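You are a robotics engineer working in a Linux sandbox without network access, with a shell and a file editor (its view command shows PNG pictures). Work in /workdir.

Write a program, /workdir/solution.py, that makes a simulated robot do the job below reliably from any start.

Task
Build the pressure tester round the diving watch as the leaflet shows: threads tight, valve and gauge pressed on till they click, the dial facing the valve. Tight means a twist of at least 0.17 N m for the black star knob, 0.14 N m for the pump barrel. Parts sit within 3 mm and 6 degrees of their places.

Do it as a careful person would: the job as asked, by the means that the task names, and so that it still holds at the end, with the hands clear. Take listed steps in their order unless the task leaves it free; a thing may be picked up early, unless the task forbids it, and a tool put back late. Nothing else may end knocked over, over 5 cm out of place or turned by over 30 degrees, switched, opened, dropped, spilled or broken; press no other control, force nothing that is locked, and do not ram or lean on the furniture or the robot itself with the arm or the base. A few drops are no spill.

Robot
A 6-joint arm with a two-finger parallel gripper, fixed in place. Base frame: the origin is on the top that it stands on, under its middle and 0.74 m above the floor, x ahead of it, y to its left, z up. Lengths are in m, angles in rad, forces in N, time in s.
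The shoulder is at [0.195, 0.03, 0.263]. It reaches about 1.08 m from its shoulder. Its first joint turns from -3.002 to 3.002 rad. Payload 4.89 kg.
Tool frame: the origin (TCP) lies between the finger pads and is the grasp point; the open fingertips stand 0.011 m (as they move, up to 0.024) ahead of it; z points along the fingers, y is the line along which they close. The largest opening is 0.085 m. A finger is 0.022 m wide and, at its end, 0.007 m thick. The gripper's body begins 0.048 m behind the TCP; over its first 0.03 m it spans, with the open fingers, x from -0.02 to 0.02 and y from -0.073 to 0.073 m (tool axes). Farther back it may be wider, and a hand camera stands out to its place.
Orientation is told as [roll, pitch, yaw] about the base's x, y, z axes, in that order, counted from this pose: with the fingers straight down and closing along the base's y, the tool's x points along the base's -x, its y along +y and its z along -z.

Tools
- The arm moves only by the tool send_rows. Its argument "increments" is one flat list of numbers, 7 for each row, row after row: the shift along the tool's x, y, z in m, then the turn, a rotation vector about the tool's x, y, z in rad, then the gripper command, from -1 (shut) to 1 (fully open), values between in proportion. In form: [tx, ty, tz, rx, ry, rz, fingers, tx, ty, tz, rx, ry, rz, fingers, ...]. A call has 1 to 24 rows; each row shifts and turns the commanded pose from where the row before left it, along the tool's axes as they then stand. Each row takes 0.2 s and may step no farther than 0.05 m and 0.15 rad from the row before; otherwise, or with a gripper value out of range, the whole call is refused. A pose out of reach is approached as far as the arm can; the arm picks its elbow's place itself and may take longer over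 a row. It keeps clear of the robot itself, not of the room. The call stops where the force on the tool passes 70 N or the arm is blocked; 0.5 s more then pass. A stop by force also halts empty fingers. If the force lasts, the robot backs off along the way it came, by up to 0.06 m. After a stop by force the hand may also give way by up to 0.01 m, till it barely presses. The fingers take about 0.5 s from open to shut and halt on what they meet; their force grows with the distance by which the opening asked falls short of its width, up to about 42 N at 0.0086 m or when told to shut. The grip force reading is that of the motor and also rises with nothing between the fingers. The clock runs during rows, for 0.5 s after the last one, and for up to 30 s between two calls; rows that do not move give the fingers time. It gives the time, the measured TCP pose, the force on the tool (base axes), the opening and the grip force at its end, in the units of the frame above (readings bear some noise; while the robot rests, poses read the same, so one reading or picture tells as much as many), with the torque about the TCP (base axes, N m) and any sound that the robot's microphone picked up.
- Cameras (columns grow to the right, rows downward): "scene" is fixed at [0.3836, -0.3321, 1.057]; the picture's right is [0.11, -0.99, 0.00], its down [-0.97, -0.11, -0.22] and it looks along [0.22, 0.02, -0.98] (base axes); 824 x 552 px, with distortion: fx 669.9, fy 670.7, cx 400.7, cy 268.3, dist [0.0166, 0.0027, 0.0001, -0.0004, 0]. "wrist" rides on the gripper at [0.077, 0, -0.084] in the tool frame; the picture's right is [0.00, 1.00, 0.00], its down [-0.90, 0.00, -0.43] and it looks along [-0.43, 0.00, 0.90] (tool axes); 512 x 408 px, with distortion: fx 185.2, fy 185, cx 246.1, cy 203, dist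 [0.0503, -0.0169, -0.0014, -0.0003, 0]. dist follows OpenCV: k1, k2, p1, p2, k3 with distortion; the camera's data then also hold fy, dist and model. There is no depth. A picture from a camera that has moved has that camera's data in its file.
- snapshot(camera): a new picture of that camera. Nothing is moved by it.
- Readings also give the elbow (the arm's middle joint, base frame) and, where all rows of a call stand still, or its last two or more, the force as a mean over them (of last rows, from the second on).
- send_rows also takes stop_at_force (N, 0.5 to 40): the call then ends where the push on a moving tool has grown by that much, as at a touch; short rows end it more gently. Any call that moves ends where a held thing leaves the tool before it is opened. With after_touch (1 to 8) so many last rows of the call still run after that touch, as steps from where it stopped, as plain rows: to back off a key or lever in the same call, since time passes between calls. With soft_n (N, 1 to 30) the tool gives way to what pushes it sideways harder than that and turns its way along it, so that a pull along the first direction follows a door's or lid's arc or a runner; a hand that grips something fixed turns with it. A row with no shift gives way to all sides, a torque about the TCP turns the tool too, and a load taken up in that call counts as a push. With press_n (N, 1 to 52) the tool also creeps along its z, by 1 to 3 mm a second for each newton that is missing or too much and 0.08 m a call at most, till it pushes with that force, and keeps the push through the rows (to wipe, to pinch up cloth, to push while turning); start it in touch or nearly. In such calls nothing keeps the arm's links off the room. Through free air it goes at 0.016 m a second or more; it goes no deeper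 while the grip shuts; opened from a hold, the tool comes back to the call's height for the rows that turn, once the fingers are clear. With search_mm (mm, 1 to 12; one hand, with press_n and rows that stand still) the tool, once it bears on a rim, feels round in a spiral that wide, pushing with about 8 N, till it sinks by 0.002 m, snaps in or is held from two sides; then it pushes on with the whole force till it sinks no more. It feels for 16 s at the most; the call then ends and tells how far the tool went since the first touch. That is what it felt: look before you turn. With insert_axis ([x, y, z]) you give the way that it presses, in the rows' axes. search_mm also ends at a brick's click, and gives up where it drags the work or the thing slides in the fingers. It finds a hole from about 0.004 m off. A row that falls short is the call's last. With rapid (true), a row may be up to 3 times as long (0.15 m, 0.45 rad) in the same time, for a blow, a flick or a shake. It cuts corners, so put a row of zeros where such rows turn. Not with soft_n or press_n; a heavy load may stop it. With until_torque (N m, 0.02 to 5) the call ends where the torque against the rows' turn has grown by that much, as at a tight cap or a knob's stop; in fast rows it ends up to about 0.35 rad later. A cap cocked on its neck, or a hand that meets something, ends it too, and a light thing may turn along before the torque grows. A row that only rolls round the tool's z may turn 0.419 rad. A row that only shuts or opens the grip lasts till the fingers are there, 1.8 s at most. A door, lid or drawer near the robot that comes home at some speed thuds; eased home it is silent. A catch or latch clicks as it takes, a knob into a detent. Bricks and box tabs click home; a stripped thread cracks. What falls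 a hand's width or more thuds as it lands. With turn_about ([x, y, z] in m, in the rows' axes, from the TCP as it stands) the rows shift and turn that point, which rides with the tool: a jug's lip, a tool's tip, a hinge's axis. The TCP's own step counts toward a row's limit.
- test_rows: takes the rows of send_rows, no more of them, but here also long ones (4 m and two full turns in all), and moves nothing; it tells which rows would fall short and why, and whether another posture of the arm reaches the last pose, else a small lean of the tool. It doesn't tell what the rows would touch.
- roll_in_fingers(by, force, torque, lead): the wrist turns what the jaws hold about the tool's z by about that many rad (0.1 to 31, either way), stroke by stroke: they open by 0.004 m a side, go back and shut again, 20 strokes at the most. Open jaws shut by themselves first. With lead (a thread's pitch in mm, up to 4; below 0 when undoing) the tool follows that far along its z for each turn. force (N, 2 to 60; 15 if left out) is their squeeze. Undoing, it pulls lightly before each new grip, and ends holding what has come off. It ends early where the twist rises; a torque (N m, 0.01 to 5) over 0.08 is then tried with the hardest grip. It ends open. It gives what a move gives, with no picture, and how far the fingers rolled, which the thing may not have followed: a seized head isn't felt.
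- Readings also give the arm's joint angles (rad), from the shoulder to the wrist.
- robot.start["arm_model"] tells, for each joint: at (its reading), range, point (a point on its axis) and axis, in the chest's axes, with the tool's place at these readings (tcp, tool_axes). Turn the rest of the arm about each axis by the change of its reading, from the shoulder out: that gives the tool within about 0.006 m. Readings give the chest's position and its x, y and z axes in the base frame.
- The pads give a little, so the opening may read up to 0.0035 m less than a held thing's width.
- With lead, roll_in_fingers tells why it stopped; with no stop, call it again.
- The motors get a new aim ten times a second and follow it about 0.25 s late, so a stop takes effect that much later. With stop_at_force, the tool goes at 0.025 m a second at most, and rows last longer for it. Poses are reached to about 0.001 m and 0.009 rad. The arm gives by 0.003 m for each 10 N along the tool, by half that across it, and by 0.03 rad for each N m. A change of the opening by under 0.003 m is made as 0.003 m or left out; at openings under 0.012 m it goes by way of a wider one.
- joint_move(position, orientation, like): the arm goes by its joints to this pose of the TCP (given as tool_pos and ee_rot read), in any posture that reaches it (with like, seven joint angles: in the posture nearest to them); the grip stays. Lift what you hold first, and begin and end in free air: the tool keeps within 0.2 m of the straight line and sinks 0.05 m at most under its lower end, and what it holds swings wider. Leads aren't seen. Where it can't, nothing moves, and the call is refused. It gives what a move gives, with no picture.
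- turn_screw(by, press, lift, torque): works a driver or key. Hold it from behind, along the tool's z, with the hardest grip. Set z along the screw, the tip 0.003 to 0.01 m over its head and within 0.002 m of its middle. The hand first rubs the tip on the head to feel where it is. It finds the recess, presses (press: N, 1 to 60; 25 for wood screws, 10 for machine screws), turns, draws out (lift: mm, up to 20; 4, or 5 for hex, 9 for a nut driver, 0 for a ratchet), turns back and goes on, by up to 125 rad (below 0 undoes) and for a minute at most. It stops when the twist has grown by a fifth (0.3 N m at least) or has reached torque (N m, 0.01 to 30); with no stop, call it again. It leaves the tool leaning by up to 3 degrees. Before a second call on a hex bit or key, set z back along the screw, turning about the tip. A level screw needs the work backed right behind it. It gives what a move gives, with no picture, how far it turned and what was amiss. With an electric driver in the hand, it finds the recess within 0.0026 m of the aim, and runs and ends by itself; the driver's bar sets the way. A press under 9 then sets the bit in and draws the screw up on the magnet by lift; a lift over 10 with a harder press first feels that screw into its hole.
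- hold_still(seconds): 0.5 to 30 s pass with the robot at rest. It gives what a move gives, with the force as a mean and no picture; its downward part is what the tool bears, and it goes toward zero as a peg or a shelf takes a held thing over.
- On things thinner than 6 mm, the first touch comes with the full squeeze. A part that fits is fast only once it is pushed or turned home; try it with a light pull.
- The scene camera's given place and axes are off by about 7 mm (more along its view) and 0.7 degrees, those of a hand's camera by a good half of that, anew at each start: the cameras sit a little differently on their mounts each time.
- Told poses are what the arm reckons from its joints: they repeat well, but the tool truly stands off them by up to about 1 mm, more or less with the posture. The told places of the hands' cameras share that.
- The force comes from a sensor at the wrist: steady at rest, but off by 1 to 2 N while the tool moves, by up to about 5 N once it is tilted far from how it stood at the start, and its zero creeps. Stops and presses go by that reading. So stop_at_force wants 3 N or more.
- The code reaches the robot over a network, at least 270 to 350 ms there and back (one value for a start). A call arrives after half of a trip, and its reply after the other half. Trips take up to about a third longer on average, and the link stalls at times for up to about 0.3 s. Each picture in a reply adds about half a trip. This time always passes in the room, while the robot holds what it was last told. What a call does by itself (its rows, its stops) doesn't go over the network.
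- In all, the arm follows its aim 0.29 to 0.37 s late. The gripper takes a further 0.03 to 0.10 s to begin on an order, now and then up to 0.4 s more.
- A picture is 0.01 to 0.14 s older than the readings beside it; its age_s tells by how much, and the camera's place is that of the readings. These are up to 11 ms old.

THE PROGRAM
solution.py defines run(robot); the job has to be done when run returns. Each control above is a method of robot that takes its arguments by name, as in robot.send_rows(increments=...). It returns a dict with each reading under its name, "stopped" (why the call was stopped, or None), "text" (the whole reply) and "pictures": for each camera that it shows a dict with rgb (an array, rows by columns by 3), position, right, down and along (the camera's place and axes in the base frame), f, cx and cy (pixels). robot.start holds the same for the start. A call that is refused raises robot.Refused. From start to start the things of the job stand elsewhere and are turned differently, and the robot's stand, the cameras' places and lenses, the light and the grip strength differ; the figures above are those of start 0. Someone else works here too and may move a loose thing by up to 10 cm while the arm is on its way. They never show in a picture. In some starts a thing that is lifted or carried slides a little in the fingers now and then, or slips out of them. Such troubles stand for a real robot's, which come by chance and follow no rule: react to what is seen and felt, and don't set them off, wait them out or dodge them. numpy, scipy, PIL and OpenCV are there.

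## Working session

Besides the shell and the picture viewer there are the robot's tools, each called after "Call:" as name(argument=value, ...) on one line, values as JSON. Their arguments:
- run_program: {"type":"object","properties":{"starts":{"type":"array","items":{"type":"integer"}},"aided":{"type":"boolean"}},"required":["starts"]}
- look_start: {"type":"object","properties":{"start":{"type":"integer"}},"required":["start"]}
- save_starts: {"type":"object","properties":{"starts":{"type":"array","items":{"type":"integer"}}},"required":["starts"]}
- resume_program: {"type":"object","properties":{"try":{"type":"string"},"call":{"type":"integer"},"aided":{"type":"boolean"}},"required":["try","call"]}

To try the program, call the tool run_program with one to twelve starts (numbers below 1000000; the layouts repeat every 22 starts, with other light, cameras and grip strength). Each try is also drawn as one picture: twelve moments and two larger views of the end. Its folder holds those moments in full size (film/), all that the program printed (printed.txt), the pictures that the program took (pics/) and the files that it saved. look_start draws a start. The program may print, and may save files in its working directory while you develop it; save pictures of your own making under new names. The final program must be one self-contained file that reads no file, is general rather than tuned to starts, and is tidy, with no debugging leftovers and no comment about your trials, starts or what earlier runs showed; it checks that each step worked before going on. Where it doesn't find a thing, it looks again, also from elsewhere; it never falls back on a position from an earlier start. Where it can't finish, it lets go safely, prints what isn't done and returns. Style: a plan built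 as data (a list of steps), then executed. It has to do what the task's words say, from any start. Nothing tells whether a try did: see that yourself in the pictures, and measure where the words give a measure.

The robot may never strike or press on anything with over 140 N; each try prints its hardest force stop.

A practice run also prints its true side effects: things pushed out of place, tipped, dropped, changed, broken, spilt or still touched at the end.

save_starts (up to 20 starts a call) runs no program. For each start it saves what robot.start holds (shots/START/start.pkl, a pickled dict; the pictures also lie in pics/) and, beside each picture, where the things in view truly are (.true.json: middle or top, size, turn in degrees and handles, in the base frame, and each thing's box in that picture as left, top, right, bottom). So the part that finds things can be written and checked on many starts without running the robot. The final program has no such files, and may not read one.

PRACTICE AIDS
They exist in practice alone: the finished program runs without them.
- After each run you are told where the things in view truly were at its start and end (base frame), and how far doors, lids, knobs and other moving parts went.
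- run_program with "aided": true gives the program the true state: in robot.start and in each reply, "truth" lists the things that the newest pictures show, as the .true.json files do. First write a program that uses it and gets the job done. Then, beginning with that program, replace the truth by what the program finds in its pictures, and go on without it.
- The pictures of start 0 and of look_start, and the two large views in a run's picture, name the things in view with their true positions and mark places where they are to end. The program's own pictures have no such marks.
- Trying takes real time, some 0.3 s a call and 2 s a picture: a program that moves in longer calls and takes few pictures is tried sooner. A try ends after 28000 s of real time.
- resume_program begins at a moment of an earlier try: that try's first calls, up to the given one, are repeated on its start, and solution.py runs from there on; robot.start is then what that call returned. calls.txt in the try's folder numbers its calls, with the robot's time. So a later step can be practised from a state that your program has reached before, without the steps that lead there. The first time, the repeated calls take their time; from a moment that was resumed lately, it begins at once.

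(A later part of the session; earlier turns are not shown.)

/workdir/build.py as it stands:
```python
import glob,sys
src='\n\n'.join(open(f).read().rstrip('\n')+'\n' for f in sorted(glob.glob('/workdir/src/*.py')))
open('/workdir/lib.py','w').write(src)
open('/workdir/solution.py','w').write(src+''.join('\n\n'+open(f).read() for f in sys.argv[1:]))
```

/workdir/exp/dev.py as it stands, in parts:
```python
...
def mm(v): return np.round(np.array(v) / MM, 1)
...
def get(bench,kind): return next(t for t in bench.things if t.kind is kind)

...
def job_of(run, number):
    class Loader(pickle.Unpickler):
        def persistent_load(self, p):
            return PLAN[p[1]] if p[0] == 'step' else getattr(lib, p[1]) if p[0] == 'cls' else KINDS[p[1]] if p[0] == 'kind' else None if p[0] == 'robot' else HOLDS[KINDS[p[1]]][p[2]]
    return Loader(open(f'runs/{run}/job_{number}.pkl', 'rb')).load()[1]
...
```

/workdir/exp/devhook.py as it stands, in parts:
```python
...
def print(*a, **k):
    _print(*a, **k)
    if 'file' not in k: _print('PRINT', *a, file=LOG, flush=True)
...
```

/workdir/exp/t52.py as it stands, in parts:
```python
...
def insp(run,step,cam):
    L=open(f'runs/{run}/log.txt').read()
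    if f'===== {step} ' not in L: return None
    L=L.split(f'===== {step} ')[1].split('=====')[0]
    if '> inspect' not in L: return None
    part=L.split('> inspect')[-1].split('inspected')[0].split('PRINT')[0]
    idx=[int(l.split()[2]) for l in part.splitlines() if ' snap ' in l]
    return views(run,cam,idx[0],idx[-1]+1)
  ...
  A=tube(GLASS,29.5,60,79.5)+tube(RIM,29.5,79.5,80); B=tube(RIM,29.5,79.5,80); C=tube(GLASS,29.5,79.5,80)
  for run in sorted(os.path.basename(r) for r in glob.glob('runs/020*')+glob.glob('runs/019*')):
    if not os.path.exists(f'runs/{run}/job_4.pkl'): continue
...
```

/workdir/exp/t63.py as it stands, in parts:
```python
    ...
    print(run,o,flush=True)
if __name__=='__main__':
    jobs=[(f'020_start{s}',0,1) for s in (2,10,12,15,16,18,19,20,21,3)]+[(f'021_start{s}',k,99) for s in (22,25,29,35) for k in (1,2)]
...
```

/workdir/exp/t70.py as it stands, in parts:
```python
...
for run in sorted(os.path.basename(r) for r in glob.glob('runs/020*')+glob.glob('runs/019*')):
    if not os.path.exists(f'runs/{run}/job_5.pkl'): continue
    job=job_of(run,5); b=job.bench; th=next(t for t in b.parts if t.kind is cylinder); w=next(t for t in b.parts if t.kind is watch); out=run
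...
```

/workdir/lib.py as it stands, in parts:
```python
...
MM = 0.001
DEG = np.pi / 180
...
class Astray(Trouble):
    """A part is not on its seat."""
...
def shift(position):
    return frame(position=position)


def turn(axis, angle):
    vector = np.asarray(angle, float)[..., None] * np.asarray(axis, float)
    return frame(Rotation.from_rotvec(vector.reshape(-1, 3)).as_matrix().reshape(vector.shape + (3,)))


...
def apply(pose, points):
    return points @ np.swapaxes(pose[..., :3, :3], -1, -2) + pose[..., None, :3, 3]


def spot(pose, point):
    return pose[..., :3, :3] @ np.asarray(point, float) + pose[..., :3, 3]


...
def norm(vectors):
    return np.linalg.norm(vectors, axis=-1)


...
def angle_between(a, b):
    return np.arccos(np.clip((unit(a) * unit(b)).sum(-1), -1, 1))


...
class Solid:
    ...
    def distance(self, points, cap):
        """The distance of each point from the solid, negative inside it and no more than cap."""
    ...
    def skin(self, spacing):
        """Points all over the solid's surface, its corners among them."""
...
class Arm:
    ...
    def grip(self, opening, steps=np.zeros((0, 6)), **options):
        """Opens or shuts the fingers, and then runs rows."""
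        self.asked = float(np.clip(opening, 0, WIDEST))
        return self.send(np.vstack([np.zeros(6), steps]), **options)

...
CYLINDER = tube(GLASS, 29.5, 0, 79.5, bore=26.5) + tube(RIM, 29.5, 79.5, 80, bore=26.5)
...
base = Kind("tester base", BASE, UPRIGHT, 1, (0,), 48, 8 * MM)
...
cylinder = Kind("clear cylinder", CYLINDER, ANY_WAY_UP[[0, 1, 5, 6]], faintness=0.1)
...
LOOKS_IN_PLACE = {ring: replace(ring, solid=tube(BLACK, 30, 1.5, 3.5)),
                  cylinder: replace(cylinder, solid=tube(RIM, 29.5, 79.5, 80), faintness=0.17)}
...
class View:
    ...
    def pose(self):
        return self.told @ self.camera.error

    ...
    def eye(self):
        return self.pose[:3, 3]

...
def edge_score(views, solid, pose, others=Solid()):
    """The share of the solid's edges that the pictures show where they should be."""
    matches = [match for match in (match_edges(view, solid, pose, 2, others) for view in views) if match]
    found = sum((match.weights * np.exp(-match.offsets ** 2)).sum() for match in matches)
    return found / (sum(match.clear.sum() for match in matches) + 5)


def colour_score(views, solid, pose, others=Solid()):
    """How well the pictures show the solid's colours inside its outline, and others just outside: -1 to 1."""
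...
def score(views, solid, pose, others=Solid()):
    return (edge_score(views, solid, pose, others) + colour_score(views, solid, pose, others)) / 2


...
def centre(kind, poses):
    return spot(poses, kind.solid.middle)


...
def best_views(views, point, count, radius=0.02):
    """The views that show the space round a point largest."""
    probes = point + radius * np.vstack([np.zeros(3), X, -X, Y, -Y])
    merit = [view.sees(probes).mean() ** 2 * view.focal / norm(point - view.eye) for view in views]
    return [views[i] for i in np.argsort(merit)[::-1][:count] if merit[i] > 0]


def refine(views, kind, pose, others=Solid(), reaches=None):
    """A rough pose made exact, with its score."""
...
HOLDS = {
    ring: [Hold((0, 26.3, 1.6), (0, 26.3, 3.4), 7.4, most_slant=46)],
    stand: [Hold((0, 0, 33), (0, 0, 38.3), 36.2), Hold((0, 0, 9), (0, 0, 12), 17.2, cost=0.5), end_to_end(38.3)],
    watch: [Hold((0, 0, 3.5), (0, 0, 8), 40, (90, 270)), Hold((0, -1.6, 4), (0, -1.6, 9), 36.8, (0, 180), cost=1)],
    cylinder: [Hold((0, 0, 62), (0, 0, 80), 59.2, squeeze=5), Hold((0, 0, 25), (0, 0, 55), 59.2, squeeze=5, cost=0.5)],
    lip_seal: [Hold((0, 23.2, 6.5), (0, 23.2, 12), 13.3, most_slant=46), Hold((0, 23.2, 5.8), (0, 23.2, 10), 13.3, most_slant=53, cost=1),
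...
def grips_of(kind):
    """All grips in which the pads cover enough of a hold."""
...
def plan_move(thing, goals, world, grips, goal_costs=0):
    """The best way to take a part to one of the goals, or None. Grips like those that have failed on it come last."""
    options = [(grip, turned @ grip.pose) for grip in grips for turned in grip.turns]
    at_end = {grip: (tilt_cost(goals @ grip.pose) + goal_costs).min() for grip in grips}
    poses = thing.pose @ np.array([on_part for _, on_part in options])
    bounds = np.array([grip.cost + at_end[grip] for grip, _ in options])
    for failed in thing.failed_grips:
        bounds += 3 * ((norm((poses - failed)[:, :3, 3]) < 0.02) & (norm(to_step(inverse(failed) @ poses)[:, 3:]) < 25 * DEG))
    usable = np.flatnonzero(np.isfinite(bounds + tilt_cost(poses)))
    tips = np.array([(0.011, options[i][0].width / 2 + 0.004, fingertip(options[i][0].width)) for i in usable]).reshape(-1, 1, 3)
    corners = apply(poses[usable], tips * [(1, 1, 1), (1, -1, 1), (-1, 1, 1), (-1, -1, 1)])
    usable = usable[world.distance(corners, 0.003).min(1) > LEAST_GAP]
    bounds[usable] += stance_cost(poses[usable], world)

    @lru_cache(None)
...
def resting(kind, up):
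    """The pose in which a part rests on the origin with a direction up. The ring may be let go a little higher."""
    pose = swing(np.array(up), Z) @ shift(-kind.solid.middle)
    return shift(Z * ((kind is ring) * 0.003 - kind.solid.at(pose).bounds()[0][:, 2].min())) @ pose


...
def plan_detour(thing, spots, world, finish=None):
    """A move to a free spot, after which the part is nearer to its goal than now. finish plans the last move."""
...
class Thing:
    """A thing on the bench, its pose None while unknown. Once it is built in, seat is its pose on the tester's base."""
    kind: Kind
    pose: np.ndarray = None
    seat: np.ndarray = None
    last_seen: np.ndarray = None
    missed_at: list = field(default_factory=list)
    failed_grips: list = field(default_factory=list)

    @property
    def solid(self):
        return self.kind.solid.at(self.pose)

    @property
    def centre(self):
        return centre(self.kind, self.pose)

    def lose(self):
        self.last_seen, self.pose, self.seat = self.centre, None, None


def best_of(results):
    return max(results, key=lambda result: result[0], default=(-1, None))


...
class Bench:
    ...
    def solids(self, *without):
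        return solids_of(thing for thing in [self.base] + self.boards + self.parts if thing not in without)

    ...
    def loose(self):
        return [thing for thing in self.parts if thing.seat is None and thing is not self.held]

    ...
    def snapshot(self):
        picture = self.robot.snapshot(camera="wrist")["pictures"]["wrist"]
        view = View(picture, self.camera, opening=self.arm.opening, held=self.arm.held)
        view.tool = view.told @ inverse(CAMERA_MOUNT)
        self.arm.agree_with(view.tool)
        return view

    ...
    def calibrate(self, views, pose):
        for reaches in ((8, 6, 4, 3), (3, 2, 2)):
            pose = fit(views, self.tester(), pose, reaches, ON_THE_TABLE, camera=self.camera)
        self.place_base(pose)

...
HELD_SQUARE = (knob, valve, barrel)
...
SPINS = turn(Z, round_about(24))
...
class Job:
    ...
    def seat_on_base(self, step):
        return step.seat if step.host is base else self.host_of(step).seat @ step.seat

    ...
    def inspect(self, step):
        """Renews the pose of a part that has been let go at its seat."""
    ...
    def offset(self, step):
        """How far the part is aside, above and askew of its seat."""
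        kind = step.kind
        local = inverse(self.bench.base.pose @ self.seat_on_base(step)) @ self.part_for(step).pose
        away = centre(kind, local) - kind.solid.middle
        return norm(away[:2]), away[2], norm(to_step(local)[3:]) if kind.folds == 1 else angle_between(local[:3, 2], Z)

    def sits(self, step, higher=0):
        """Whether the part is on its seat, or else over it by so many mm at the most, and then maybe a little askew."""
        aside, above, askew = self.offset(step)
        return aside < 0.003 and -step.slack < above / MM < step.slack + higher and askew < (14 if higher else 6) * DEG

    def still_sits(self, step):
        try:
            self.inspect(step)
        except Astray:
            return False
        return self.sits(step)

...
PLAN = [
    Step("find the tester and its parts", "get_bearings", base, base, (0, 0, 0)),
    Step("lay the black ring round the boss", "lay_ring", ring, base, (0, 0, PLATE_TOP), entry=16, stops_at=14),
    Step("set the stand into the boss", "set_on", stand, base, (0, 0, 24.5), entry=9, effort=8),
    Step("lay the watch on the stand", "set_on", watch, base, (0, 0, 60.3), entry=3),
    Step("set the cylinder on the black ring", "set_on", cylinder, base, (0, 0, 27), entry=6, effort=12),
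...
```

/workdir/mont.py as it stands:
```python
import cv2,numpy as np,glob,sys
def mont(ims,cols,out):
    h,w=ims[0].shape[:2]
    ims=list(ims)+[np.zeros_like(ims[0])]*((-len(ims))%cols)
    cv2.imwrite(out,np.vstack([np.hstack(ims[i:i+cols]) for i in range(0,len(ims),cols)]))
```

```bash
cd /workdir && cat > exp/t71.py <<'EOF'
from t52 import *
for run in sorted(os.path.basename(r) for r in glob.glob('runs/020*')):
    if not os.path.exists(f'runs/{run}/job_5.pkl'): continue
    job=job_of(run,4); b=job.bench; th=next(t for t in b.parts if t.kind is cylinder); out=run
    for step in (3,4):
        V=insp(run,step,b.camera)
        if not V: continue
        b.calibrate(V,b.base.pose)
        home=b.base.pose@PLAN[4].seat
        K=LOOKS_IN_PLACE[cylinder]
        q,p=refine(V,K,home,b.solids(th))
        out+=f' | rim {q:.2f} e {edge_score(V,K.solid,p,b.solids(th)):.2f} c {colour_score(V,K.solid,p,b.solids(th)):.2f} full e {edge_score(V,CYLINDER,p,b.solids(th)):.2f} c {colour_score(V,CYLINDER,p,b.solids(th)):.2f}'
        if step==4:
            out+=' far '+' '.join(f'{refine(V,K,home@shift(d*MM*X)@turn(Y,a*DEG),b.solids(th),(10,7,5,3,2,2))[0]:.2f}' for d,a in ((3,0),(0,4),(8,0),(0,10)))
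    print(out,flush=True)
EOF
timeout 550 python3 exp/t71.py; cat exp/sub.py; cat exp/e5.py
```

```text
020_start10 | rim 0.07 e 0.07 c -0.27 full e 0.04 c -0.26 | rim 0.55 e 0.54 c 0.21 full e 0.25 c 0.06 far 0.54 0.54 0.55 0.37
020_start12 | rim 0.09 e 0.07 c -0.24 full e 0.02 c -0.25 | rim 0.52 e 0.51 c 0.19 full e 0.24 c 0.13 far 0.52 0.52 0.52 0.31
020_start15 | rim 0.07 e 0.07 c -0.27 full e 0.03 c -0.28 | rim 0.47 e 0.43 c 0.16 full e 0.21 c 0.08 far 0.47 0.47 0.47 0.47
020_start16 | rim 0.07 e 0.05 c -0.25 full e 0.02 c -0.26 | rim 0.47 e 0.34 c 0.26 full e 0.17 c 0.13 far 0.47 0.47 0.47 0.25
020_start19 | rim 0.11 e 0.10 c -0.22 full e 0.04 c -0.24 | rim 0.40 e 0.37 c 0.09 full e 0.18 c 0.08 far 0.40 0.40 0.40 0.21
020_start2 | rim 0.08 e 0.08 c -0.26 full e 0.05 c -0.26 | rim 0.53 e 0.50 c 0.22 full e 0.29 c 0.16 far 0.53 0.53 0.53 0.31
020_start20 | rim 0.07 e 0.05 c -0.24 full e 0.03 c -0.26 | rim 0.51 e 0.50 c 0.18 full e 0.26 c 0.07 far 0.51 0.51 0.51 0.51
020_start21 | rim 0.07 e 0.07 c -0.26 full e 0.04 c -0.26 | rim 0.53 e 0.54 c 0.19 full e 0.27 c 0.13 far 0.53 0.53 0.53 0.32
020_start3 | rim 0.07 e 0.06 c -0.26 full e 0.05 c -0.27 | rim 0.54 e 0.51 c 0.23 full e 0.27 c 0.14 far 0.54 0.54 0.54 0.32
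def sub(path, old, new, count=1):
    path = path if '/' in path else next(f for f in __import__('glob').glob('/workdir/src/' + path + '*.py'))
    s = open(path).read()
    assert s.count(old) >= 1, (path, old)
    open(path, 'w').write(s.replace(old, new, count))
DROP = {None: 0.4}
FLIP = {25: [lip_seal], 40: [lip_seal, watch], 28: [watch], 29: [lid], 31: [lip_seal], 33: [lid]}.get(START, [])
_carry_out = Job.carry_out
def carry_out(self, step):
    if step.kind in FLIP:
        FLIP.remove(step.kind); thing = self.part_for(step); b = self.bench; DROPS[thing] = True
        try:
            for _ in range(3):
                views = b.locate(thing)
                if thing.pose[2, 2] < -0.5: break
                moves = (plan_move(step.kind, thing.pose, s @ tilted(step.kind, d), b.world(thing), grips_of(step.kind)) for d in (120, 112, 105, 0) for s in b.free_spots(thing, thing.centre))
                m = next(m for m in moves if m)
                self.hand.take(thing, m, views); self.hand.put_down(m.goal)
        except Trouble as t:
            log('sabotage trouble', t)
            if b.held: self.hand.forget().lose()
            self.hand.back_off()
        log('SABOTAGED', short(step.kind))
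    return _carry_out(self, step)
Job.carry_out = carry_out
```

```bash
cd /workdir && cat > exp/p70.py <<'EOF'
from exp.sub import sub
sub('30', 'faintness=0.17)}', 'faintness=0.25)}')
sub('55', '''    def free_spots(self, thing, near):''', '''    def looks(self, kind, pose):
        """The sort of thing that a part looks like in a pose."""
        return LOOKS_IN_PLACE.get(kind, kind) if norm((centre(kind, pose) - self.base.pose[:3, 3])[:2]) < 0.015 else kind

    def free_spots(self, thing, near):''')
sub('55', '''        poses += [thing.pose] * (thing.pose is not None)
        return best_of(refine(best_views(views, centre(kind, pose), 4), kind, pose, others) for pose in poses)''',
'''        poses += [thing.pose] * (thing.pose is not None) + [self.base.pose @ shift(Z * 0.03)] * (kind is cylinder and bool(decks))
        return best_of(refine(best_views(views, centre(kind, pose), 4), self.looks(kind, pose), pose, others) for pose in poses)''')
sub('45', '''(10, 7) * (kind is cylinder)''', '''(10, 7) * (kind.name == cylinder.name)''')
sub('60', '''        view, others = bench.snapshot(), bench.solids(thing)
        self.last_look = score([view], kind.solid, thing.pose, others)
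''', '''        view, others, looks = bench.snapshot(), bench.solids(thing), bench.looks(kind, thing.pose)
        self.last_look = score([view], looks.solid, thing.pose, others) + looks.faintness
''')
sub('60', '''refine(views + [view], kind, thing.pose, others, (2, 2))''', '''refine(views + [view], looks, thing.pose, others, (2, 2))''')
sub('70', '''    def sits(self, step, higher=0):
        """Whether the part is on its seat, or else over it by so many mm at the most, and then maybe a little askew."""
        aside, above, askew = self.offset(step)
        return aside < 0.003 and -step.slack < above / MM < step.slack + higher and askew < (14 if higher else 6) * DEG
''', '''    def sits(self, step, higher=0, lean=6):
        """Whether the part is on its seat, or else over it by so many mm at the most, and then maybe more askew."""
        aside, above, askew = self.offset(step)
        return aside < 0.003 and -step.slack < above / MM < step.slack + higher and askew < (14 if higher else lean) * DEG
''')
sub('70', '''    def still_sits(self, step):
        try:
            self.inspect(step)
        except Astray:
            return False
        return self.sits(step)
''', '''    def still_sits(self, step):
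        """Whether a part that was built in has stayed there. Seen through the cylinder, its lean is less sure."""
        try:
            self.inspect(step)
        except Astray:
            return False
        return self.sits(step, lean=10)
''')
sub('70', '''    def lay_ring(self, step):''', '''    def check_again(self, step):
        if not self.still_sits(step):
            raise Astray(f"the {step.kind.name} has been upset")

    def lay_ring(self, step):''')
sub('70', '''"check that the watch still lies on the stand", "check", watch''', '''"check that the watch still lies on the stand", "check_again", watch''')
EOF
python3 -m exp.p70 && python3 build.py && cat > exp/t50.py <<'EOF'
from dev import *
import lib,sys
N=[0]; P=lib.plan_move
def pm(*a):
    N[0]+=1; return P(*a)
lib.plan_move=pm
def show(m,pose,kind):
    return m and f"h{HOLDS[kind].index(m.grip.hold)} lean {m.grip.lean / DEG:.0f} c{m.cost:.1f} ->tilt {angle_between(m.goal[:3,2],Z)/DEG:.0f} tt{[round(angle_between((p @ m.on_part)[:3, 2], -Z) / DEG) for p in (pose, m.goal)]}"
def old_job(run,n):
    job=job_of(run,n)
    for t in job.bench.parts: t.__dict__.setdefault('failed_grips',[]); t.__dict__.setdefault('missed_at',[])
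    return job
def chain(job,th,step,pose):
    b=job.bench; kind=th.kind; th.pose=pose
    world=b.world(th); grips=[g for g in grips_of(kind) if g.hold is HOLDS[kind][0] and (g.is_square or kind not in HELD_SQUARE)]
    goals=job.seat_on_base(step)@shift(Z*step.stops_at*MM)@(SPINS[:1] if kind.folds==1 else SPINS)
    finish=lambda p: lib.plan_move(p,b.base.pose@goals,world,grips)
    out=[]
    for k in range(5):
        t=time.time(); N[0]=0; m=finish(th)
        if m: out.append(f'DONE {time.time()-t:.0f}s '+show(m,th.pose,kind)); break
        m=plan_detour(th,b.free_spots(th,th.centre),world,finish); out.append(f'{time.time()-t:.0f}s/{N[0]} {show(m,th.pose,kind)}')
        if not m: out.append('FAIL'); break
        th.pose=m.goal
    return ' | '.join(out)
STEP={ring:1,stand:2,watch:3,cylinder:4,lip_seal:6,lid:7,knob:8,valve:21,gauge:22,barrel:23,plunger:26}
OLD={ring:1,stand:2,watch:3,cylinder:4,lip_seal:5,lid:6,knob:7,valve:20,gauge:21,barrel:22,plunger:25}
TILTS={ring:(0,),stand:(0,70,180),watch:(0,180),cylinder:(0,90),lip_seal:(0,180),lid:(0,160),knob:(0,70,180),valve:(0,88,180),gauge:(0,90,-90),barrel:(0,90,180),plunger:(0,86,180)}
if __name__=='__main__':
    run=sys.argv[1]; rng=np.random.default_rng(int(sys.argv[2]))
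    for kind in STEP:
        if len(sys.argv)>3 and kind.name.split()[-1] not in sys.argv[3:]: continue
        job=old_job(run,OLD[kind]); b=job.bench; th=next(t for t in b.loose() if t.kind is kind); step=PLAN[STEP[kind]]
        print(kind.name,'as found:',th.pose is not None and chain(job,th,step,th.pose),flush=True)
        for tilt in TILTS[kind]:
            rest=resting(kind,np.cos(tilt*DEG)*Z+np.sin(tilt*DEG)*Y)
            if kind is ring: rest=np.eye(4)
            w=b.world(th)
            while True:
                p=spot(b.frame,(rng.uniform(-.35,.35),rng.uniform(-.45,-.1),0))*(1,1,0)
                pose=shift(p)@turn(Z,rng.uniform(0,7))@rest
                if w[1:].distance(apply(pose,kind.solid.skin(4*MM)),0.01).min()>0.002: break
            print('   tilt',tilt,mm(p[:2]),chain(job,th,step,pose),flush=True)
EOF
(timeout 560 python3 exp/t50.py 020_start12 1 stand watch cylinder seal > /tmp/a.txt 2>&1 &); timeout 560 python3 exp/t50.py 020_start2 2 stand knob valve barrel plunger gauge lid; cat /tmp/a.txt
```

```text
watch stand as found: DONE 1s h0 lean -7 c0.0 ->tilt 0 tt[7, 8]
   tilt 0 [ 389.8 -195.4] DONE 1s h0 lean -7 c0.0 ->tilt 0 tt[7, 8]
   tilt 70 [ 293.1 -219.2] DONE 3s h0 lean 22 c1.1 ->tilt 0 tt[48, 23]
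   tilt 180 [ 651.1 -325.8] 44s/31 h1 lean 135 c2.2 ->tilt 90 tt[45, 45] | DONE 2s h0 lean 60 c1.1 ->tilt 0 tt[30, 60]
chamber lid as found: DONE 2s h0 lean 0 c0.0 ->tilt 0 tt[13, 0]
   tilt 0 [ 556.6 -456.5] DONE 2s h0 lean 0 c0.0 ->tilt 0 tt[0, 0]
   tilt 160 [ 589.  -248.4] 171s/29 None | FAIL
black star knob as found: DONE 0s h0 lean 0 c0.0 ->tilt 0 tt[1, 0]
   tilt 0 [ 483.6 -178.1] DONE 0s h0 lean 0 c0.0 ->tilt 0 tt[0, 0]
   tilt 70 [ 245.8 -180.2] 19s/135 h0 lean -112 c1.8 ->tilt 90 tt[42, 23] | 2s/4 h0 lean 45 c1.1 ->tilt 0 tt[45, 45] | DONE 0s h0 lean 0 c0.0 ->tilt 0 tt[0, 0]
   tilt 180 [ 316.3 -180. ] 20s/135 h0 lean -120 c2.8 ->tilt 90 tt[60, 30] | 2s/4 h0 lean -45 c1.1 ->tilt 0 tt[45, 45] | DONE 0s h0 lean 0 c0.0 ->tilt 0 tt[0, 0]
watch stand as found: DONE 1s h0 lean 7 c0.0 ->tilt 0 tt[8, 7]
   tilt 0 [ 309.3 -360.6] DONE 1s h0 lean 7 c0.0 ->tilt 0 tt[8, 8]
   tilt 70 [  80.3 -447.3] DONE 1s h0 lean 60 c1.0 ->tilt 0 tt[17, 60]
   tilt 180 [ 125.1 -272.3] 27s/31 h1 lean -128 c2.2 ->tilt 90 tt[52, 38] | DONE 1s h0 lean 60 c1.1 ->tilt 0 tt[30, 60]
diving watch as found: DONE 0s h0 lean 0 c1.0 ->tilt 0 tt[2, 0]
   tilt 0 [  89.5 -323.7] 9s/15 h0 lean -22 c1.8 ->tilt 0 tt[22, 22] | DONE 1s h0 lean -7 c0.9 ->tilt 0 tt[8, 8]
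   tilt 180 [ 124.5 -544.9] 5s/18 h1 lean 128 c2.8 ->tilt 68 tt[52, 59] | 10s/15 h1 lean 22 c2.9 ->tilt 0 tt[46, 22] | DONE 1s h0 lean 0 c0.9 ->tilt 0 tt[0, 0]
clear cylinder as found: DONE 1s h0 lean 7 c0.0 ->tilt 0 tt[7, 8]
   tilt 0 [  61.8 -263.8] DONE 1s h0 lean -30 c0.4 ->tilt 0 tt[30, 30]
   tilt 90 [  35.8 -321.7] 14s/31 h0 lean 120 c1.1 ->tilt 90 tt[33, 30] | DONE 1s h0 lean 45 c0.8 ->tilt 0 tt[47, 45]
orange lip seal as found: DONE 2s h0 lean 15 c2.5 ->tilt 0 tt[15, 15]
   tilt 0 [  55.5 -711.8] DONE 1s h0 lean 0 c2.0 ->tilt 0 tt[0, 0]
   tilt 180 [ 125.1 -133.9] 10s/29 None | FAILTraceback (most recent call last):
  File "/workdir/exp/t50.py", line 33, in <module>
    job=old_job(run,OLD[kind]); b=job.bench; th=next(t for t in b.loose() if t.kind is kind); step=PLAN[STEP[kind]]
                                                ~~~~^^^^^^^^^^^^^^^^^^^^^^^^^^^^^^^^^^^^^^^^
StopIteration
```

```bash
cd /workdir && python3 build.py exp/devhook.py && python3 -c "
import ast;ast.parse(open('solution.py').read())" && python3 -m pyflakes lib.py 2>/dev/null | head
```

```text
(no output)
```

Call:
run_program(starts=[44,45,48,49,50,51,52,53,55,57], aided=true)

```text
start 44: the program ran to its end; ended at 2331 s after 1087 calls; force stops 0; side effects: none; picture: runs/023_start44/film.png
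truly, at the start (base frame, m): tester base middle [0.546, -0.339, 0.067], turned 45.0 degrees; black seal ring middle [0.303, -0.106, 0.019], turned -40.0 degrees; watch stand middle [0.613, 0.009, 0.02], turned 136.0 degrees; diving watch middle [0.48, 0.058, 0.013], turned 119.0 degrees; clear cylinder middle [0.314, -0.003, 0.045], turned -163.0 degrees; orange lip seal middle [0.427, -0.162, 0.014], turned 136.0 degrees; chamber lid middle [0.702, -0.534, 0.021], turned 82.0 degrees; pump plunger middle [0.757, -0.131, 0.045], turned -133.0 degrees; black star knob middle [0.728, -0.092, 0.008], turned 130.0 degrees; black star knob middle [0.63, -0.222, 0.008], turned -35.0 degrees; black star knob middle [0.494, -0.247, 0.008], turned -135.0 degrees; pressure gauge middle [0.761, -0.296, 0.018], turned -129.0 degrees; red bleed valve middle [0.833, -0.298, 0.015], turned 51.0 degrees; pump barrel middle [0.795, -0.487, 0.021], turned -31.0 degrees; seal board middle [0.405, -0.068, 0.01], turned -40.0 degrees; knob board middle [0.672, -0.148, 0.004], turned -45.0 degrees
truly, at the end (base frame, m): tester base middle [0.546, -0.339, 0.067], turned 45.0 degrees; black seal ring middle [0.523, -0.359, 0.024], turned -107.0 degrees; watch stand middle [0.523, -0.359, 0.044], turned 91.0 degrees; diving watch middle [0.524, -0.36, 0.067], turned -135.0 degrees; clear cylinder middle [0.523, -0.358, 0.067], turned 108.0 degrees; chamber lid middle [0.515, -0.35, 0.13], turned 45.0 degrees; pump plunger middle [0.593, -0.29, 0.092], turned 90.0 degrees; black star knob middle [0.568, -0.347, 0.129], turned 107.0 degrees; black star knob middle [0.511, -0.403, 0.129], turned -60.0 degrees; black star knob middle [0.491, -0.326, 0.129], turned 32.0 degrees; pressure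 gauge middle [0.523, -0.358, 0.171], turned 45.0 degrees; red bleed valve middle [0.541, -0.376, 0.137], turned 174.0 degrees; pump barrel middle [0.593, -0.29, 0.071], turned -37.0 degrees; knob board middle [0.672, -0.148, 0.004], turned -45.0 degrees; pump board middle [0.785, -0.391, 0.022], turned -40.0 degrees; pressure tester leaflet middle [0.83, 0.003, 0.133], turned -45.0 degrees

start 45: the program ran to its end; ended at 2183 s after 1061 calls; force stops 0; side effects: none; picture: runs/023_start45/film.png
truly, at the start (base frame, m): tester base middle [0.237, -0.58, 0.067], turned -90.0 degrees; black seal ring middle [0.21, -0.301, 0.019], turned -90.0 degrees; watch stand middle [0.325, -0.383, 0.028], turned 115.0 degrees; diving watch middle [0.301, -0.215, 0.007], turned -76.0 degrees; clear cylinder middle [0.456, -0.315, 0.046], turned 140.0 degrees; orange lip seal middle [0.356, -0.573, 0.014], turned 26.0 degrees; chamber lid middle [0.224, -0.863, 0.025], turned 72.0 degrees; pump plunger middle [0.476, -0.914, 0.045], turned 141.0 degrees; black star knob middle [0.45, -0.535, 0.008], turned 27.0 degrees; black star knob middle [0.453, -0.622, 0.008], turned 60.0 degrees; black star knob middle [0.11, -0.606, 0.008], turned -80.0 degrees; pressure gauge middle [0.155, -0.757, 0.016], turned 170.0 degrees; red bleed valve middle [0.477, -0.846, 0.007], turned 160.0 degrees; pump barrel middle [0.263, -0.76, 0.021], turned 59.0 degrees; seal board middle [0.305, -0.356, 0.01], turned -90.0 degrees; knob board middle [0.37, -0.58, 0.004], turned -90.0 degrees
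truly, at the end (base frame, m): tester base middle [0.238, -0.58, 0.067], turned -91.0 degrees; black seal ring middle [0.241, -0.55, 0.024], turned -1.0 degrees; watch stand middle [0.24, -0.55, 0.044], turned 70.0 degrees; diving watch middle [0.239, -0.55, 0.067], turned 90.0 degrees; clear cylinder middle [0.241, -0.55, 0.067], turned 80.0 degrees; chamber lid middle [0.252, -0.551, 0.13], turned -91.0 degrees; pump plunger middle [0.24, -0.648, 0.092], turned 95.0 degrees; black star knob middle [0.218, -0.51, 0.129], turned -111.0 degrees; black star knob middle [0.217, -0.59, 0.129], turned 175.0 degrees; black star knob middle [0.286, -0.551, 0.129], turned -105.0 degrees; pressure gauge middle [0.241, -0.551, 0.171], turned -90.0 degrees; red bleed valve middle [0.215, -0.55, 0.136], turned 117.0 degrees; pump barrel middle [0.24, -0.648, 0.071], turned 112.0 degrees; knob board middle [0.37, -0.58, 0.004], turned -90.0 degrees; pump board middle [0.305, -0.804, 0.022], turned -90.0 degrees; pressure tester leaflet middle [0.587, -0.588, 0.133], turned -90.0 degrees

start 48: the program ran to its end; ended at 2779 s after 1261 calls; force stops 0; side effects: none; picture: runs/023_start48/film.png
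truly, at the start (base frame, m): tester base middle [0.242, 0.578, 0.067], turned 45.0 degrees; black seal ring middle [0.095, 0.315, 0.019], turned 58.0 degrees; watch stand middle [-0.065, 0.346, 0.012], turned -25.0 degrees; diving watch middle [0.108, 0.6, 0.015], turned -91.0 degrees; clear cylinder middle [0.039, 0.506, 0.048], turned -89.0 degrees; orange lip seal middle [0.37, 0.515, 0.006], turned -130.0 degrees; chamber lid middle [0.311, 0.831, 0.025], turned -65.0 degrees; pump plunger middle [0.324, 0.973, 0.045], turned -154.0 degrees; black star knob middle [0.323, 0.417, 0.008], turned -44.0 degrees; black star knob middle [0.155, 0.672, 0.016], turned 130.0 degrees; black star knob middle [0.061, 0.693, 0.008], turned -39.0 degrees; pressure gauge middle [0.419, 0.614, 0.01], turned -164.0 degrees; red bleed valve middle [0.153, 0.778, 0.007], turned -69.0 degrees; pump barrel middle [0.546, 0.601, 0.013], turned -74.0 degrees; seal board middle [0.044, 0.412, 0.01], turned 58.0 degrees; pressure tester leaflet middle [0.001, 0.827, 0.133], turned 45.0 degrees
truly, at the end (base frame, m): tester base middle [0.24, 0.575, 0.067], turned 45.0 degrees; black seal ring middle [0.217, 0.555, 0.024], turned 131.0 degrees; watch stand middle [0.217, 0.555, 0.044], turned -126.0 degrees; diving watch middle [0.218, 0.554, 0.067], turned -135.0 degrees; clear cylinder middle [0.217, 0.555, 0.067], turned -180.0 degrees; chamber lid middle [0.209, 0.563, 0.13], turned 45.0 degrees; pump plunger middle [0.286, 0.625, 0.092], turned 161.0 degrees; black star knob middle [0.185, 0.587, 0.129], turned -118.0 degrees; black star knob middle [0.262, 0.567, 0.129], turned -106.0 degrees; pressure gauge middle [0.217, 0.555, 0.171], turned 47.0 degrees; red bleed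 valve middle [0.236, 0.537, 0.136], turned -134.0 degrees; pump barrel middle [0.286, 0.624, 0.071], turned 33.0 degrees; pump board middle [0.336, 0.789, 0.022], turned 44.0 degrees; knob board middle [0.129, 0.657, 0.004], turned 46.0 degrees; pressure tester leaflet middle [-0.003, 0.832, 0.133], turned 44.0 degrees; fourth wheel middle [0.502, 0.909, 0.029], turned 45.0 degrees
lay the watch on the stand: the part slipped out of the fingers
lower the lid over the rods: the part slipped out of the fingers
press the valve on: the part slipped out of the fingers
screw the pump barrel onto its stud: the part slipped out of the fingers

start 49: the program ran to its end; ended at 2195 s after 1077 calls; force stops 0; side effects: none; picture: runs/023_start49/film.png
truly, at the start (base frame, m): tester base middle [0.237, -0.48, 0.067], turned -90.0 degrees; black seal ring middle [0.226, -0.151, 0.019], turned -92.0 degrees; watch stand middle [0.437, -0.285, 0.028], turned -14.0 degrees; diving watch middle [0.355, -0.32, 0.011], turned 24.0 degrees; clear cylinder middle [0.438, -0.167, 0.048], turned 46.0 degrees; orange lip seal middle [0.086, -0.314, 0.006], turned 38.0 degrees; chamber lid middle [0.316, -0.742, 0.029], turned -4.0 degrees; pump plunger middle [0.406, -0.676, 0.053], turned -11.0 degrees; black star knob middle [0.046, -0.538, 0.008], turned 83.0 degrees; black star knob middle [0.132, -0.577, 0.008], turned 57.0 degrees; black star knob middle [0.439, -0.585, 0.008], turned 71.0 degrees; pressure gauge middle [0.103, -0.473, 0.01], turned 105.0 degrees; red bleed valve middle [0.331, -0.819, 0.013], turned -53.0 degrees; pump barrel middle [0.343, -0.633, 0.019], turned 36.0 degrees; pump board middle [0.31, -0.719, 0.022], turned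 -89.0 degrees; knob board middle [0.37, -0.48, 0.004], turned -90.0 degrees
truly, at the end (base frame, m): tester base middle [0.242, -0.481, 0.067], turned -87.0 degrees; black seal ring middle [0.242, -0.451, 0.024], turned -48.0 degrees; watch stand middle [0.242, -0.451, 0.044], turned 110.0 degrees; diving watch middle [0.241, -0.451, 0.067], turned 94.0 degrees; clear cylinder middle [0.242, -0.451, 0.067], turned 94.0 degrees; chamber lid middle [0.253, -0.451, 0.13], turned -87.0 degrees; pump plunger middle [0.248, -0.549, 0.092], turned -97.0 degrees; black star knob middle [0.217, -0.413, 0.129], turned 123.0 degrees; black star knob middle [0.288, -0.449, 0.129], turned -2.0 degrees; black star knob middle [0.221, -0.492, 0.129], turned 41.0 degrees; pressure gauge middle [0.242, -0.451, 0.171], turned -86.0 degrees; red bleed valve middle [0.216, -0.453, 0.136], turned -112.0 degrees; pump barrel middle [0.248, -0.549, 0.071], turned -156.0 degrees; knob board middle [0.37, -0.48, 0.004], turned -90.0 degrees; pump board middle [0.31, -0.719, 0.022], turned -89.0 degrees; pressure tester leaflet middle [0.58, -0.461, 0.133], turned -89.0 degrees
lay the black ring round the boss: the part slipped out of the fingers

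start 50: the program ran to its end; ended at 2223 s after 1081 calls; force stops 0; side effects: none; picture: runs/023_start50/film.png
truly, at the start (base frame, m): tester base middle [0.139, -0.562, 0.067], turned -167.0 degrees; black seal ring middle [0.126, -0.294, 0.019], turned -83.0 degrees; watch stand middle [0.317, -0.279, 0.028], turned -67.0 degrees; diving watch middle [0.326, -0.497, 0.009], turned -168.0 degrees; clear cylinder middle [0.341, -0.416, 0.048], turned -97.0 degrees; orange lip seal middle [0.146, -0.424, 0.014], turned 31.0 degrees; chamber lid middle [0.285, -0.771, 0.032], turned -85.0 degrees; pump plunger middle [0.294, -0.877, 0.053], turned 156.0 degrees; black star knob middle [0.429, -0.584, 0.008], turned 87.0 degrees; black star knob middle [0.389, -0.516, 0.016], turned 127.0 degrees; black star knob middle [0.291, -0.61, 0.008], turned -81.0 degrees; pressure gauge middle [0.425, -0.682, 0.013], turned -3.0 degrees; red bleed valve middle [0.472, -0.799, 0.007], turned -33.0 degrees; pump barrel middle [0.156, -0.682, 0.012], turned 90.0 degrees; seal board middle [0.227, -0.337, 0.01], turned -83.0 degrees
truly, at the end (base frame, m): tester base middle [0.14, -0.56, 0.067], turned -167.0 degrees; black seal ring middle [0.169, -0.556, 0.024], turned -76.0 degrees; clear cylinder middle [0.169, -0.556, 0.067], turned -128.0 degrees; chamber lid middle [0.172, -0.567, 0.13], turned -167.0 degrees; pump plunger middle [0.074, -0.578, 0.092], turned 21.0 degrees; black star knob middle [0.125, -0.542, 0.129], turned 168.0 degrees; black star knob middle [0.203, -0.524, 0.129], turned -34.0 degrees; black star knob middle [0.18, -0.6, 0.129], turned -17.0 degrees; pressure gauge middle [0.169, -0.556, 0.171], turned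 -168.0 degrees; red bleed valve middle [0.163, -0.531, 0.136], turned 131.0 degrees; pump barrel middle [0.074, -0.578, 0.071], turned 51.0 degrees; pump board middle [0.266, -0.796, 0.022], turned -90.0 degrees; seal board middle [0.227, -0.337, 0.01], turned -83.0 degrees; knob board middle [0.37, -0.58, 0.004], turned -90.0 degrees

start 51: the program ran to its end; ended at 2143 s after 883 calls; force stops 0; side effects: none; picture: runs/023_start51/film.png
truly, at the start (base frame, m): tester base middle [0.578, -0.243, 0.067], turned -45.0 degrees; black seal ring middle [0.305, -0.082, 0.019], turned -32.0 degrees; watch stand middle [0.615, -0.047, 0.02], turned -147.0 degrees; diving watch middle [0.345, -0.171, 0.012], turned 25.0 degrees; clear cylinder middle [0.49, 0.02, 0.048], turned -32.0 degrees; orange lip seal middle [0.408, 0.091, 0.014], turned 68.0 degrees; chamber lid middle [0.775, -0.281, 0.033], turned -159.0 degrees; pump plunger middle [0.919, -0.27, 0.045], turned 130.0 degrees; black star knob middle [0.664, -0.149, 0.016], turned 9.0 degrees; black star knob middle [0.79, -0.158, 0.008], turned 176.0 degrees; black star knob middle [0.499, -0.32, 0.008], turned -60.0 degrees; pressure gauge middle [0.693, -0.085, 0.01], turned 73.0 degrees; red bleed valve middle [0.634, -0.199, 0.007], turned -126.0 degrees; pump barrel middle [0.563, -0.424, 0.013], turned -180.0 degrees; knob board middle [0.659, -0.151, 0.004], turned -47.0 degrees; pressure tester leaflet middle [0.821, 0.0, 0.133], turned -45.0 degrees
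truly, at the end (base frame, m): tester base middle [0.576, -0.242, 0.067], turned -45.0 degrees; black seal ring middle [0.557, -0.219, 0.024], turned 44.0 degrees; watch stand middle [0.556, -0.219, 0.044], turned -118.0 degrees; diving watch middle [0.556, -0.22, 0.067], turned 134.0 degrees; clear cylinder middle [0.556, -0.219, 0.067], turned -108.0 degrees; chamber lid middle [0.565, -0.211, 0.13], turned -45.0 degrees; pump plunger middle [0.919, -0.27, 0.045], turned 130.0 degrees; black star knob middle [0.512, -0.207, 0.129], turned 142.0 degrees; black star knob middle [0.568, -0.264, 0.129], turned -163.0 degrees; black star knob middle [0.589, -0.187, 0.129], turned -2.0 degrees; pressure gauge middle [0.693, -0.085, 0.01], turned 73.0 degrees; red bleed valve middle [0.634, -0.199, 0.007], turned -127.0 degrees; pump barrel middle [0.563, -0.424, 0.013], turned -180.0 degrees; knob board middle [0.659, -0.151, 0.004], turned -47.0 degrees; pump board middle [0.784, -0.353, 0.022], turned -45.0 degrees; pressure tester leaflet middle [0.821, 0.0, 0.133], turned -45.0 degrees
press the valve on: no grip on the red bleed valve was found
press the valve on: no grip on the red bleed valve was found
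press the valve on: no grip on the red bleed valve was found
press the valve on: no grip on the red bleed valve was found
press the valve on: no grip on the red bleed valve was found
press the valve on: no grip on the red bleed valve was found
press the valve on: no grip on the red bleed valve was found
press the valve on: no grip on the red bleed valve was found

start 52: the program ran to its end; ended at 2444 s after 1149 calls; force stops 0; side effects: none; picture: runs/023_start52/film.png
truly, at the start (base frame, m): tester base middle [0.536, -0.287, 0.067], turned -159.0 degrees; black seal ring middle [0.294, -0.014, 0.019], turned -70.0 degrees; watch stand middle [0.453, 0.023, 0.028], turned 84.0 degrees; diving watch middle [0.413, 0.089, 0.01], turned -40.0 degrees; clear cylinder middle [0.503, -0.045, 0.048], turned -70.0 degrees; orange lip seal middle [0.406, -0.069, 0.014], turned -147.0 degrees; chamber lid middle [0.761, -0.504, 0.024], turned 46.0 degrees; pump plunger middle [0.651, -0.457, 0.053], turned -31.0 degrees; black star knob middle [0.587, -0.103, 0.011], turned 67.0 degrees; black star knob middle [0.683, -0.093, 0.012], turned 149.0 degrees; black star knob middle [0.662, -0.16, 0.016], turned -86.0 degrees; pressure gauge middle [0.807, -0.335, 0.043], turned 33.0 degrees; red bleed valve middle [0.627, -0.406, 0.015], turned -50.0 degrees; pump barrel middle [0.805, -0.272, 0.019], turned -29.0 degrees; knob board middle [0.674, -0.15, 0.004], turned -35.0 degrees; pump board middle [0.739, -0.382, 0.022], turned -47.0 degrees
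truly, at the end (base frame, m): tester base middle [0.535, -0.29, 0.067], turned -155.0 degrees; black seal ring middle [0.563, -0.28, 0.024], turned 148.0 degrees; watch stand middle [0.563, -0.279, 0.044], turned 99.0 degrees; diving watch middle [0.562, -0.277, 0.067], turned 22.0 degrees; clear cylinder middle [0.563, -0.279, 0.067], turned 172.0 degrees; chamber lid middle [0.567, -0.29, 0.13], turned -155.0 degrees; pump plunger middle [0.474, -0.321, 0.092], turned -125.0 degrees; black star knob middle [0.589, -0.241, 0.129], turned 102.0 degrees; black star knob middle [0.517, -0.275, 0.129], turned 47.0 degrees; black star knob middle [0.582, -0.321, 0.129], turned 122.0 degrees; pressure gauge middle [0.562, -0.279, 0.171], turned -155.0 degrees; red bleed valve middle [0.551, -0.256, 0.136], turned 47.0 degrees; pump barrel middle [0.474, -0.321, 0.071], turned 154.0 degrees; pump board middle [0.739, -0.382, 0.022], turned -47.0 degrees; knob board middle [0.675, -0.15, 0.004], turned -35.0 degrees; seal board middle [0.402, -0.033, 0.01], turned -70.0 degrees
run knob 3 down its rod: the black star knob has been moved

start 53: the program crashed; ended at 2218 s after 1024 calls; force stops 0; side effects: none; picture: runs/023_start53/film.png
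truly, at the start (base frame, m): tester base middle [0.782, 0.242, 0.067], turned 0.0 degrees; black seal ring middle [0.501, 0.21, 0.019], turned 0.0 degrees; watch stand middle [0.434, 0.398, 0.02], turned 133.0 degrees; diving watch middle [0.427, 0.251, 0.007], turned -74.0 degrees; clear cylinder middle [0.572, 0.415, 0.048], turned -31.0 degrees; orange lip seal middle [0.654, 0.084, 0.006], turned -180.0 degrees; chamber lid middle [1.065, 0.168, 0.024], turned -85.0 degrees; pump plunger middle [0.923, 0.276, 0.053], turned 21.0 degrees; black star knob middle [0.819, 0.11, 0.008], turned -71.0 degrees; black star knob middle [0.735, 0.436, 0.008], turned 175.0 degrees; black star knob middle [0.688, 0.435, 0.008], turned 97.0 degrees; pressure gauge middle [0.811, 0.046, 0.01], turned 103.0 degrees; red bleed valve middle [0.797, 0.33, 0.011], turned -120.0 degrees; pump barrel middle [1.028, 0.343, 0.021], turned 72.0 degrees; seal board middle [0.556, 0.305, 0.01], turned 0.0 degrees
truly, at the end (base frame, m): tester base middle [0.781, 0.241, 0.067], turned 0.0 degrees; black seal ring middle [0.751, 0.243, 0.024], turned 78.0 degrees; watch stand middle [0.751, 0.243, 0.044], turned 118.0 degrees; diving watch middle [0.751, 0.241, 0.067], turned -178.0 degrees; clear cylinder middle [0.751, 0.243, 0.067], turned -15.0 degrees; chamber lid middle [0.751, 0.255, 0.13], turned 0.0 degrees; pump plunger middle [0.849, 0.244, 0.092], turned 127.0 degrees; black star knob middle [0.751, 0.289, 0.129], turned 75.0 degrees; black star knob middle [0.711, 0.22, 0.129], turned -52.0 degrees; black star knob middle [0.791, 0.22, 0.129], turned -5.0 degrees; pressure gauge middle [0.751, 0.244, 0.171], turned -1.0 degrees; red bleed valve middle [0.751, 0.218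, 0.136], turned -84.0 degrees; pump barrel middle [0.849, 0.243, 0.071], turned -57.0 degrees; knob board middle [0.78, 0.37, 0.004], turned 0.0 degrees; pump board middle [1.018, 0.315, 0.022], turned -3.0 degrees; pressure tester leaflet middle [0.789, 0.581, 0.133], turned 1.0 degrees
Traceback (most recent call last):
  File "solution.py", line 2573, in run
    job.stand_clear()
    ~~~~~~~~~~~~~~~^^
  File "solution.py", line 2373, in stand_clear
    self.arm.line(shift(Z * max(0.01, min(0.08, 0.33 - self.arm.pose[2, 3]))) @ self.arm.pose, FAST)
    ~~~~~~~~~~~~~^^^^^^^^^^^^^^^^^^^^^^^^^^^^^^^^^^^^^^^^^^^^^^^^^^^^^^^^^^^^^^^^^^^^^^^^^^^^^^^^^^^
  File "solution.py", line 572, in line
    return self.send(self.steps_to(goal, pace), **options)
           ~~~~~~~~~^^^^^^^^^^^^^^^^^^^^^^^^^^^^^^^^^^^^^^
  File "solution.py", line 547, in send
    raise Trouble("a pose was out of reach")
<run_path>.Trouble: a pose was out of reach

start 55: the program ran to its end; ended at 4139 s after 1848 calls; force stops 0; side effects: none; picture: runs/023_start55/film.png
truly, at the start (base frame, m): tester base middle [0.237, -0.48, 0.067], turned -90.0 degrees; black seal ring middle [0.232, -0.158, 0.019], turned -94.0 degrees; watch stand middle [0.233, -0.265, 0.028], turned 130.0 degrees; diving watch middle [0.36, -0.291, 0.015], turned 142.0 degrees; clear cylinder middle [0.394, -0.136, 0.048], turned 97.0 degrees; orange lip seal middle [0.048, -0.395, 0.006], turned 92.0 degrees; chamber lid middle [0.425, -0.775, 0.022], turned 65.0 degrees; pump plunger middle [0.387, -0.575, 0.045], turned 89.0 degrees; black star knob middle [0.123, -0.5, 0.008], turned -80.0 degrees; black star knob middle [0.394, -0.494, 0.016], turned 144.0 degrees; black star knob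 middle [0.44, -0.424, 0.008], turned 75.0 degrees; pressure gauge middle [0.216, -0.736, 0.018], turned 163.0 degrees; red bleed valve middle [0.338, -0.805, 0.015], turned 43.0 degrees; pump barrel middle [0.087, -0.649, 0.017], turned -128.0 degrees; seal board middle [0.323, -0.22, 0.01], turned -94.0 degrees; pressure tester leaflet middle [0.581, -0.48, 0.133], turned -90.0 degrees
truly, at the end (base frame, m): tester base middle [0.241, -0.476, 0.067], turned -87.0 degrees; black seal ring middle [0.242, -0.446, 0.024], turned -20.0 degrees; watch stand middle [0.242, -0.446, 0.044], turned -167.0 degrees; diving watch middle [0.241, -0.446, 0.067], turned 93.0 degrees; clear cylinder middle [0.242, -0.445, 0.067], turned -160.0 degrees; chamber lid middle [0.254, -0.445, 0.13], turned -87.0 degrees; pump plunger middle [0.247, -0.543, 0.092], turned 3.0 degrees; black star knob middle [0.288, -0.443, 0.129], turned -61.0 degrees; black star knob middle [0.217, -0.407, 0.129], turned -21.0 degrees; black star knob middle [0.221, -0.486, 0.129], turned 87.0 degrees; pressure gauge middle [0.242, -0.446, 0.171], turned -86.0 degrees; red bleed valve middle [0.216, -0.447, 0.136], turned -156.0 degrees; pump barrel middle [0.247, -0.543, 0.071], turned -130.0 degrees; knob board middle [0.353, -0.443, 0.004], turned -91.0 degrees; pump board middle [0.256, -0.715, 0.022], turned -88.0 degrees; pressure tester leaflet middle [0.597, -0.48, 0.133], turned -90.0 degrees
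set the cylinder on the black ring: the part slipped out of the fingers
lower the lid over the rods: the part slipped out of the fingers
run knob 2 down its rod: the part slipped out of the fingers
screw the pump barrel onto its stud: the pump barrel does not come to lie as it should
screw the pump barrel onto its stud: the pump barrel does not come to lie as it should

start 57: the program ran to its end; ended at 2150 s after 1076 calls; force stops 1, the hardest at 70 N; side effects: none; picture: runs/023_start57/film.png
truly, at the start (base frame, m): tester base middle [0.237, -0.58, 0.067], turned -90.0 degrees; black seal ring middle [0.089, -0.248, 0.019], turned -95.0 degrees; watch stand middle [0.119, -0.596, 0.02], turned 44.0 degrees; diving watch middle [0.157, -0.33, 0.017], turned -64.0 degrees; clear cylinder middle [0.42, -0.442, 0.044], turned 98.0 degrees; orange lip seal middle [0.437, -0.319, 0.006], turned 124.0 degrees; chamber lid middle [0.197, -0.889, 0.025], turned -127.0 degrees; pump plunger middle [0.306, -0.891, 0.015], turned 134.0 degrees; black star knob middle [0.116, -0.505, 0.008], turned -49.0 degrees; black star knob middle [0.345, -0.678, 0.008], turned -155.0 degrees; black star knob middle [0.324, -0.631, 0.008], turned 10.0 degrees; pressure gauge middle [0.074, -0.752, 0.01], turned 37.0 degrees; red bleed valve middle [0.297, -0.802, 0.015], turned 65.0 degrees; pump barrel middle [0.469, -0.885, 0.013], turned -36.0 degrees; knob board middle [0.388, -0.542, 0.004], turned -87.0 degrees; pressure tester leaflet middle [0.577, -0.601, 0.133], turned -91.0 degrees
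truly, at the end (base frame, m): tester base middle [0.237, -0.579, 0.067], turned -91.0 degrees; black seal ring middle [0.239, -0.548, 0.024], turned -40.0 degrees; watch stand middle [0.239, -0.549, 0.044], turned -46.0 degrees; diving watch middle [0.238, -0.549, 0.067], turned 88.0 degrees; clear cylinder middle [0.239, -0.549, 0.067], turned -128.0 degrees; chamber lid middle [0.251, -0.549, 0.13], turned -91.0 degrees; pump plunger middle [0.238, -0.647, 0.092], turned 115.0 degrees; black star knob middle [0.217, -0.509, 0.129], turned -42.0 degrees; black star knob middle [0.215, -0.588, 0.129], turned 90.0 degrees; black star knob middle [0.285, -0.55, 0.129], turned 166.0 degrees; pressure gauge middle [0.24, -0.549, 0.171], turned -91.0 degrees; red bleed valve middle [0.214, -0.549, 0.136], turned 69.0 degrees; pump barrel middle [0.238, -0.647, 0.071], turned 120.0 degrees; pump board middle [0.305, -0.804, 0.022], turned -90.0 degrees; knob board middle [0.388, -0.542, 0.004], turned -87.0 degrees; pressure tester leaflet middle [0.577, -0.601, 0.133], turned -91.0 degrees
press the valve on: the part slipped out of the fingers
```

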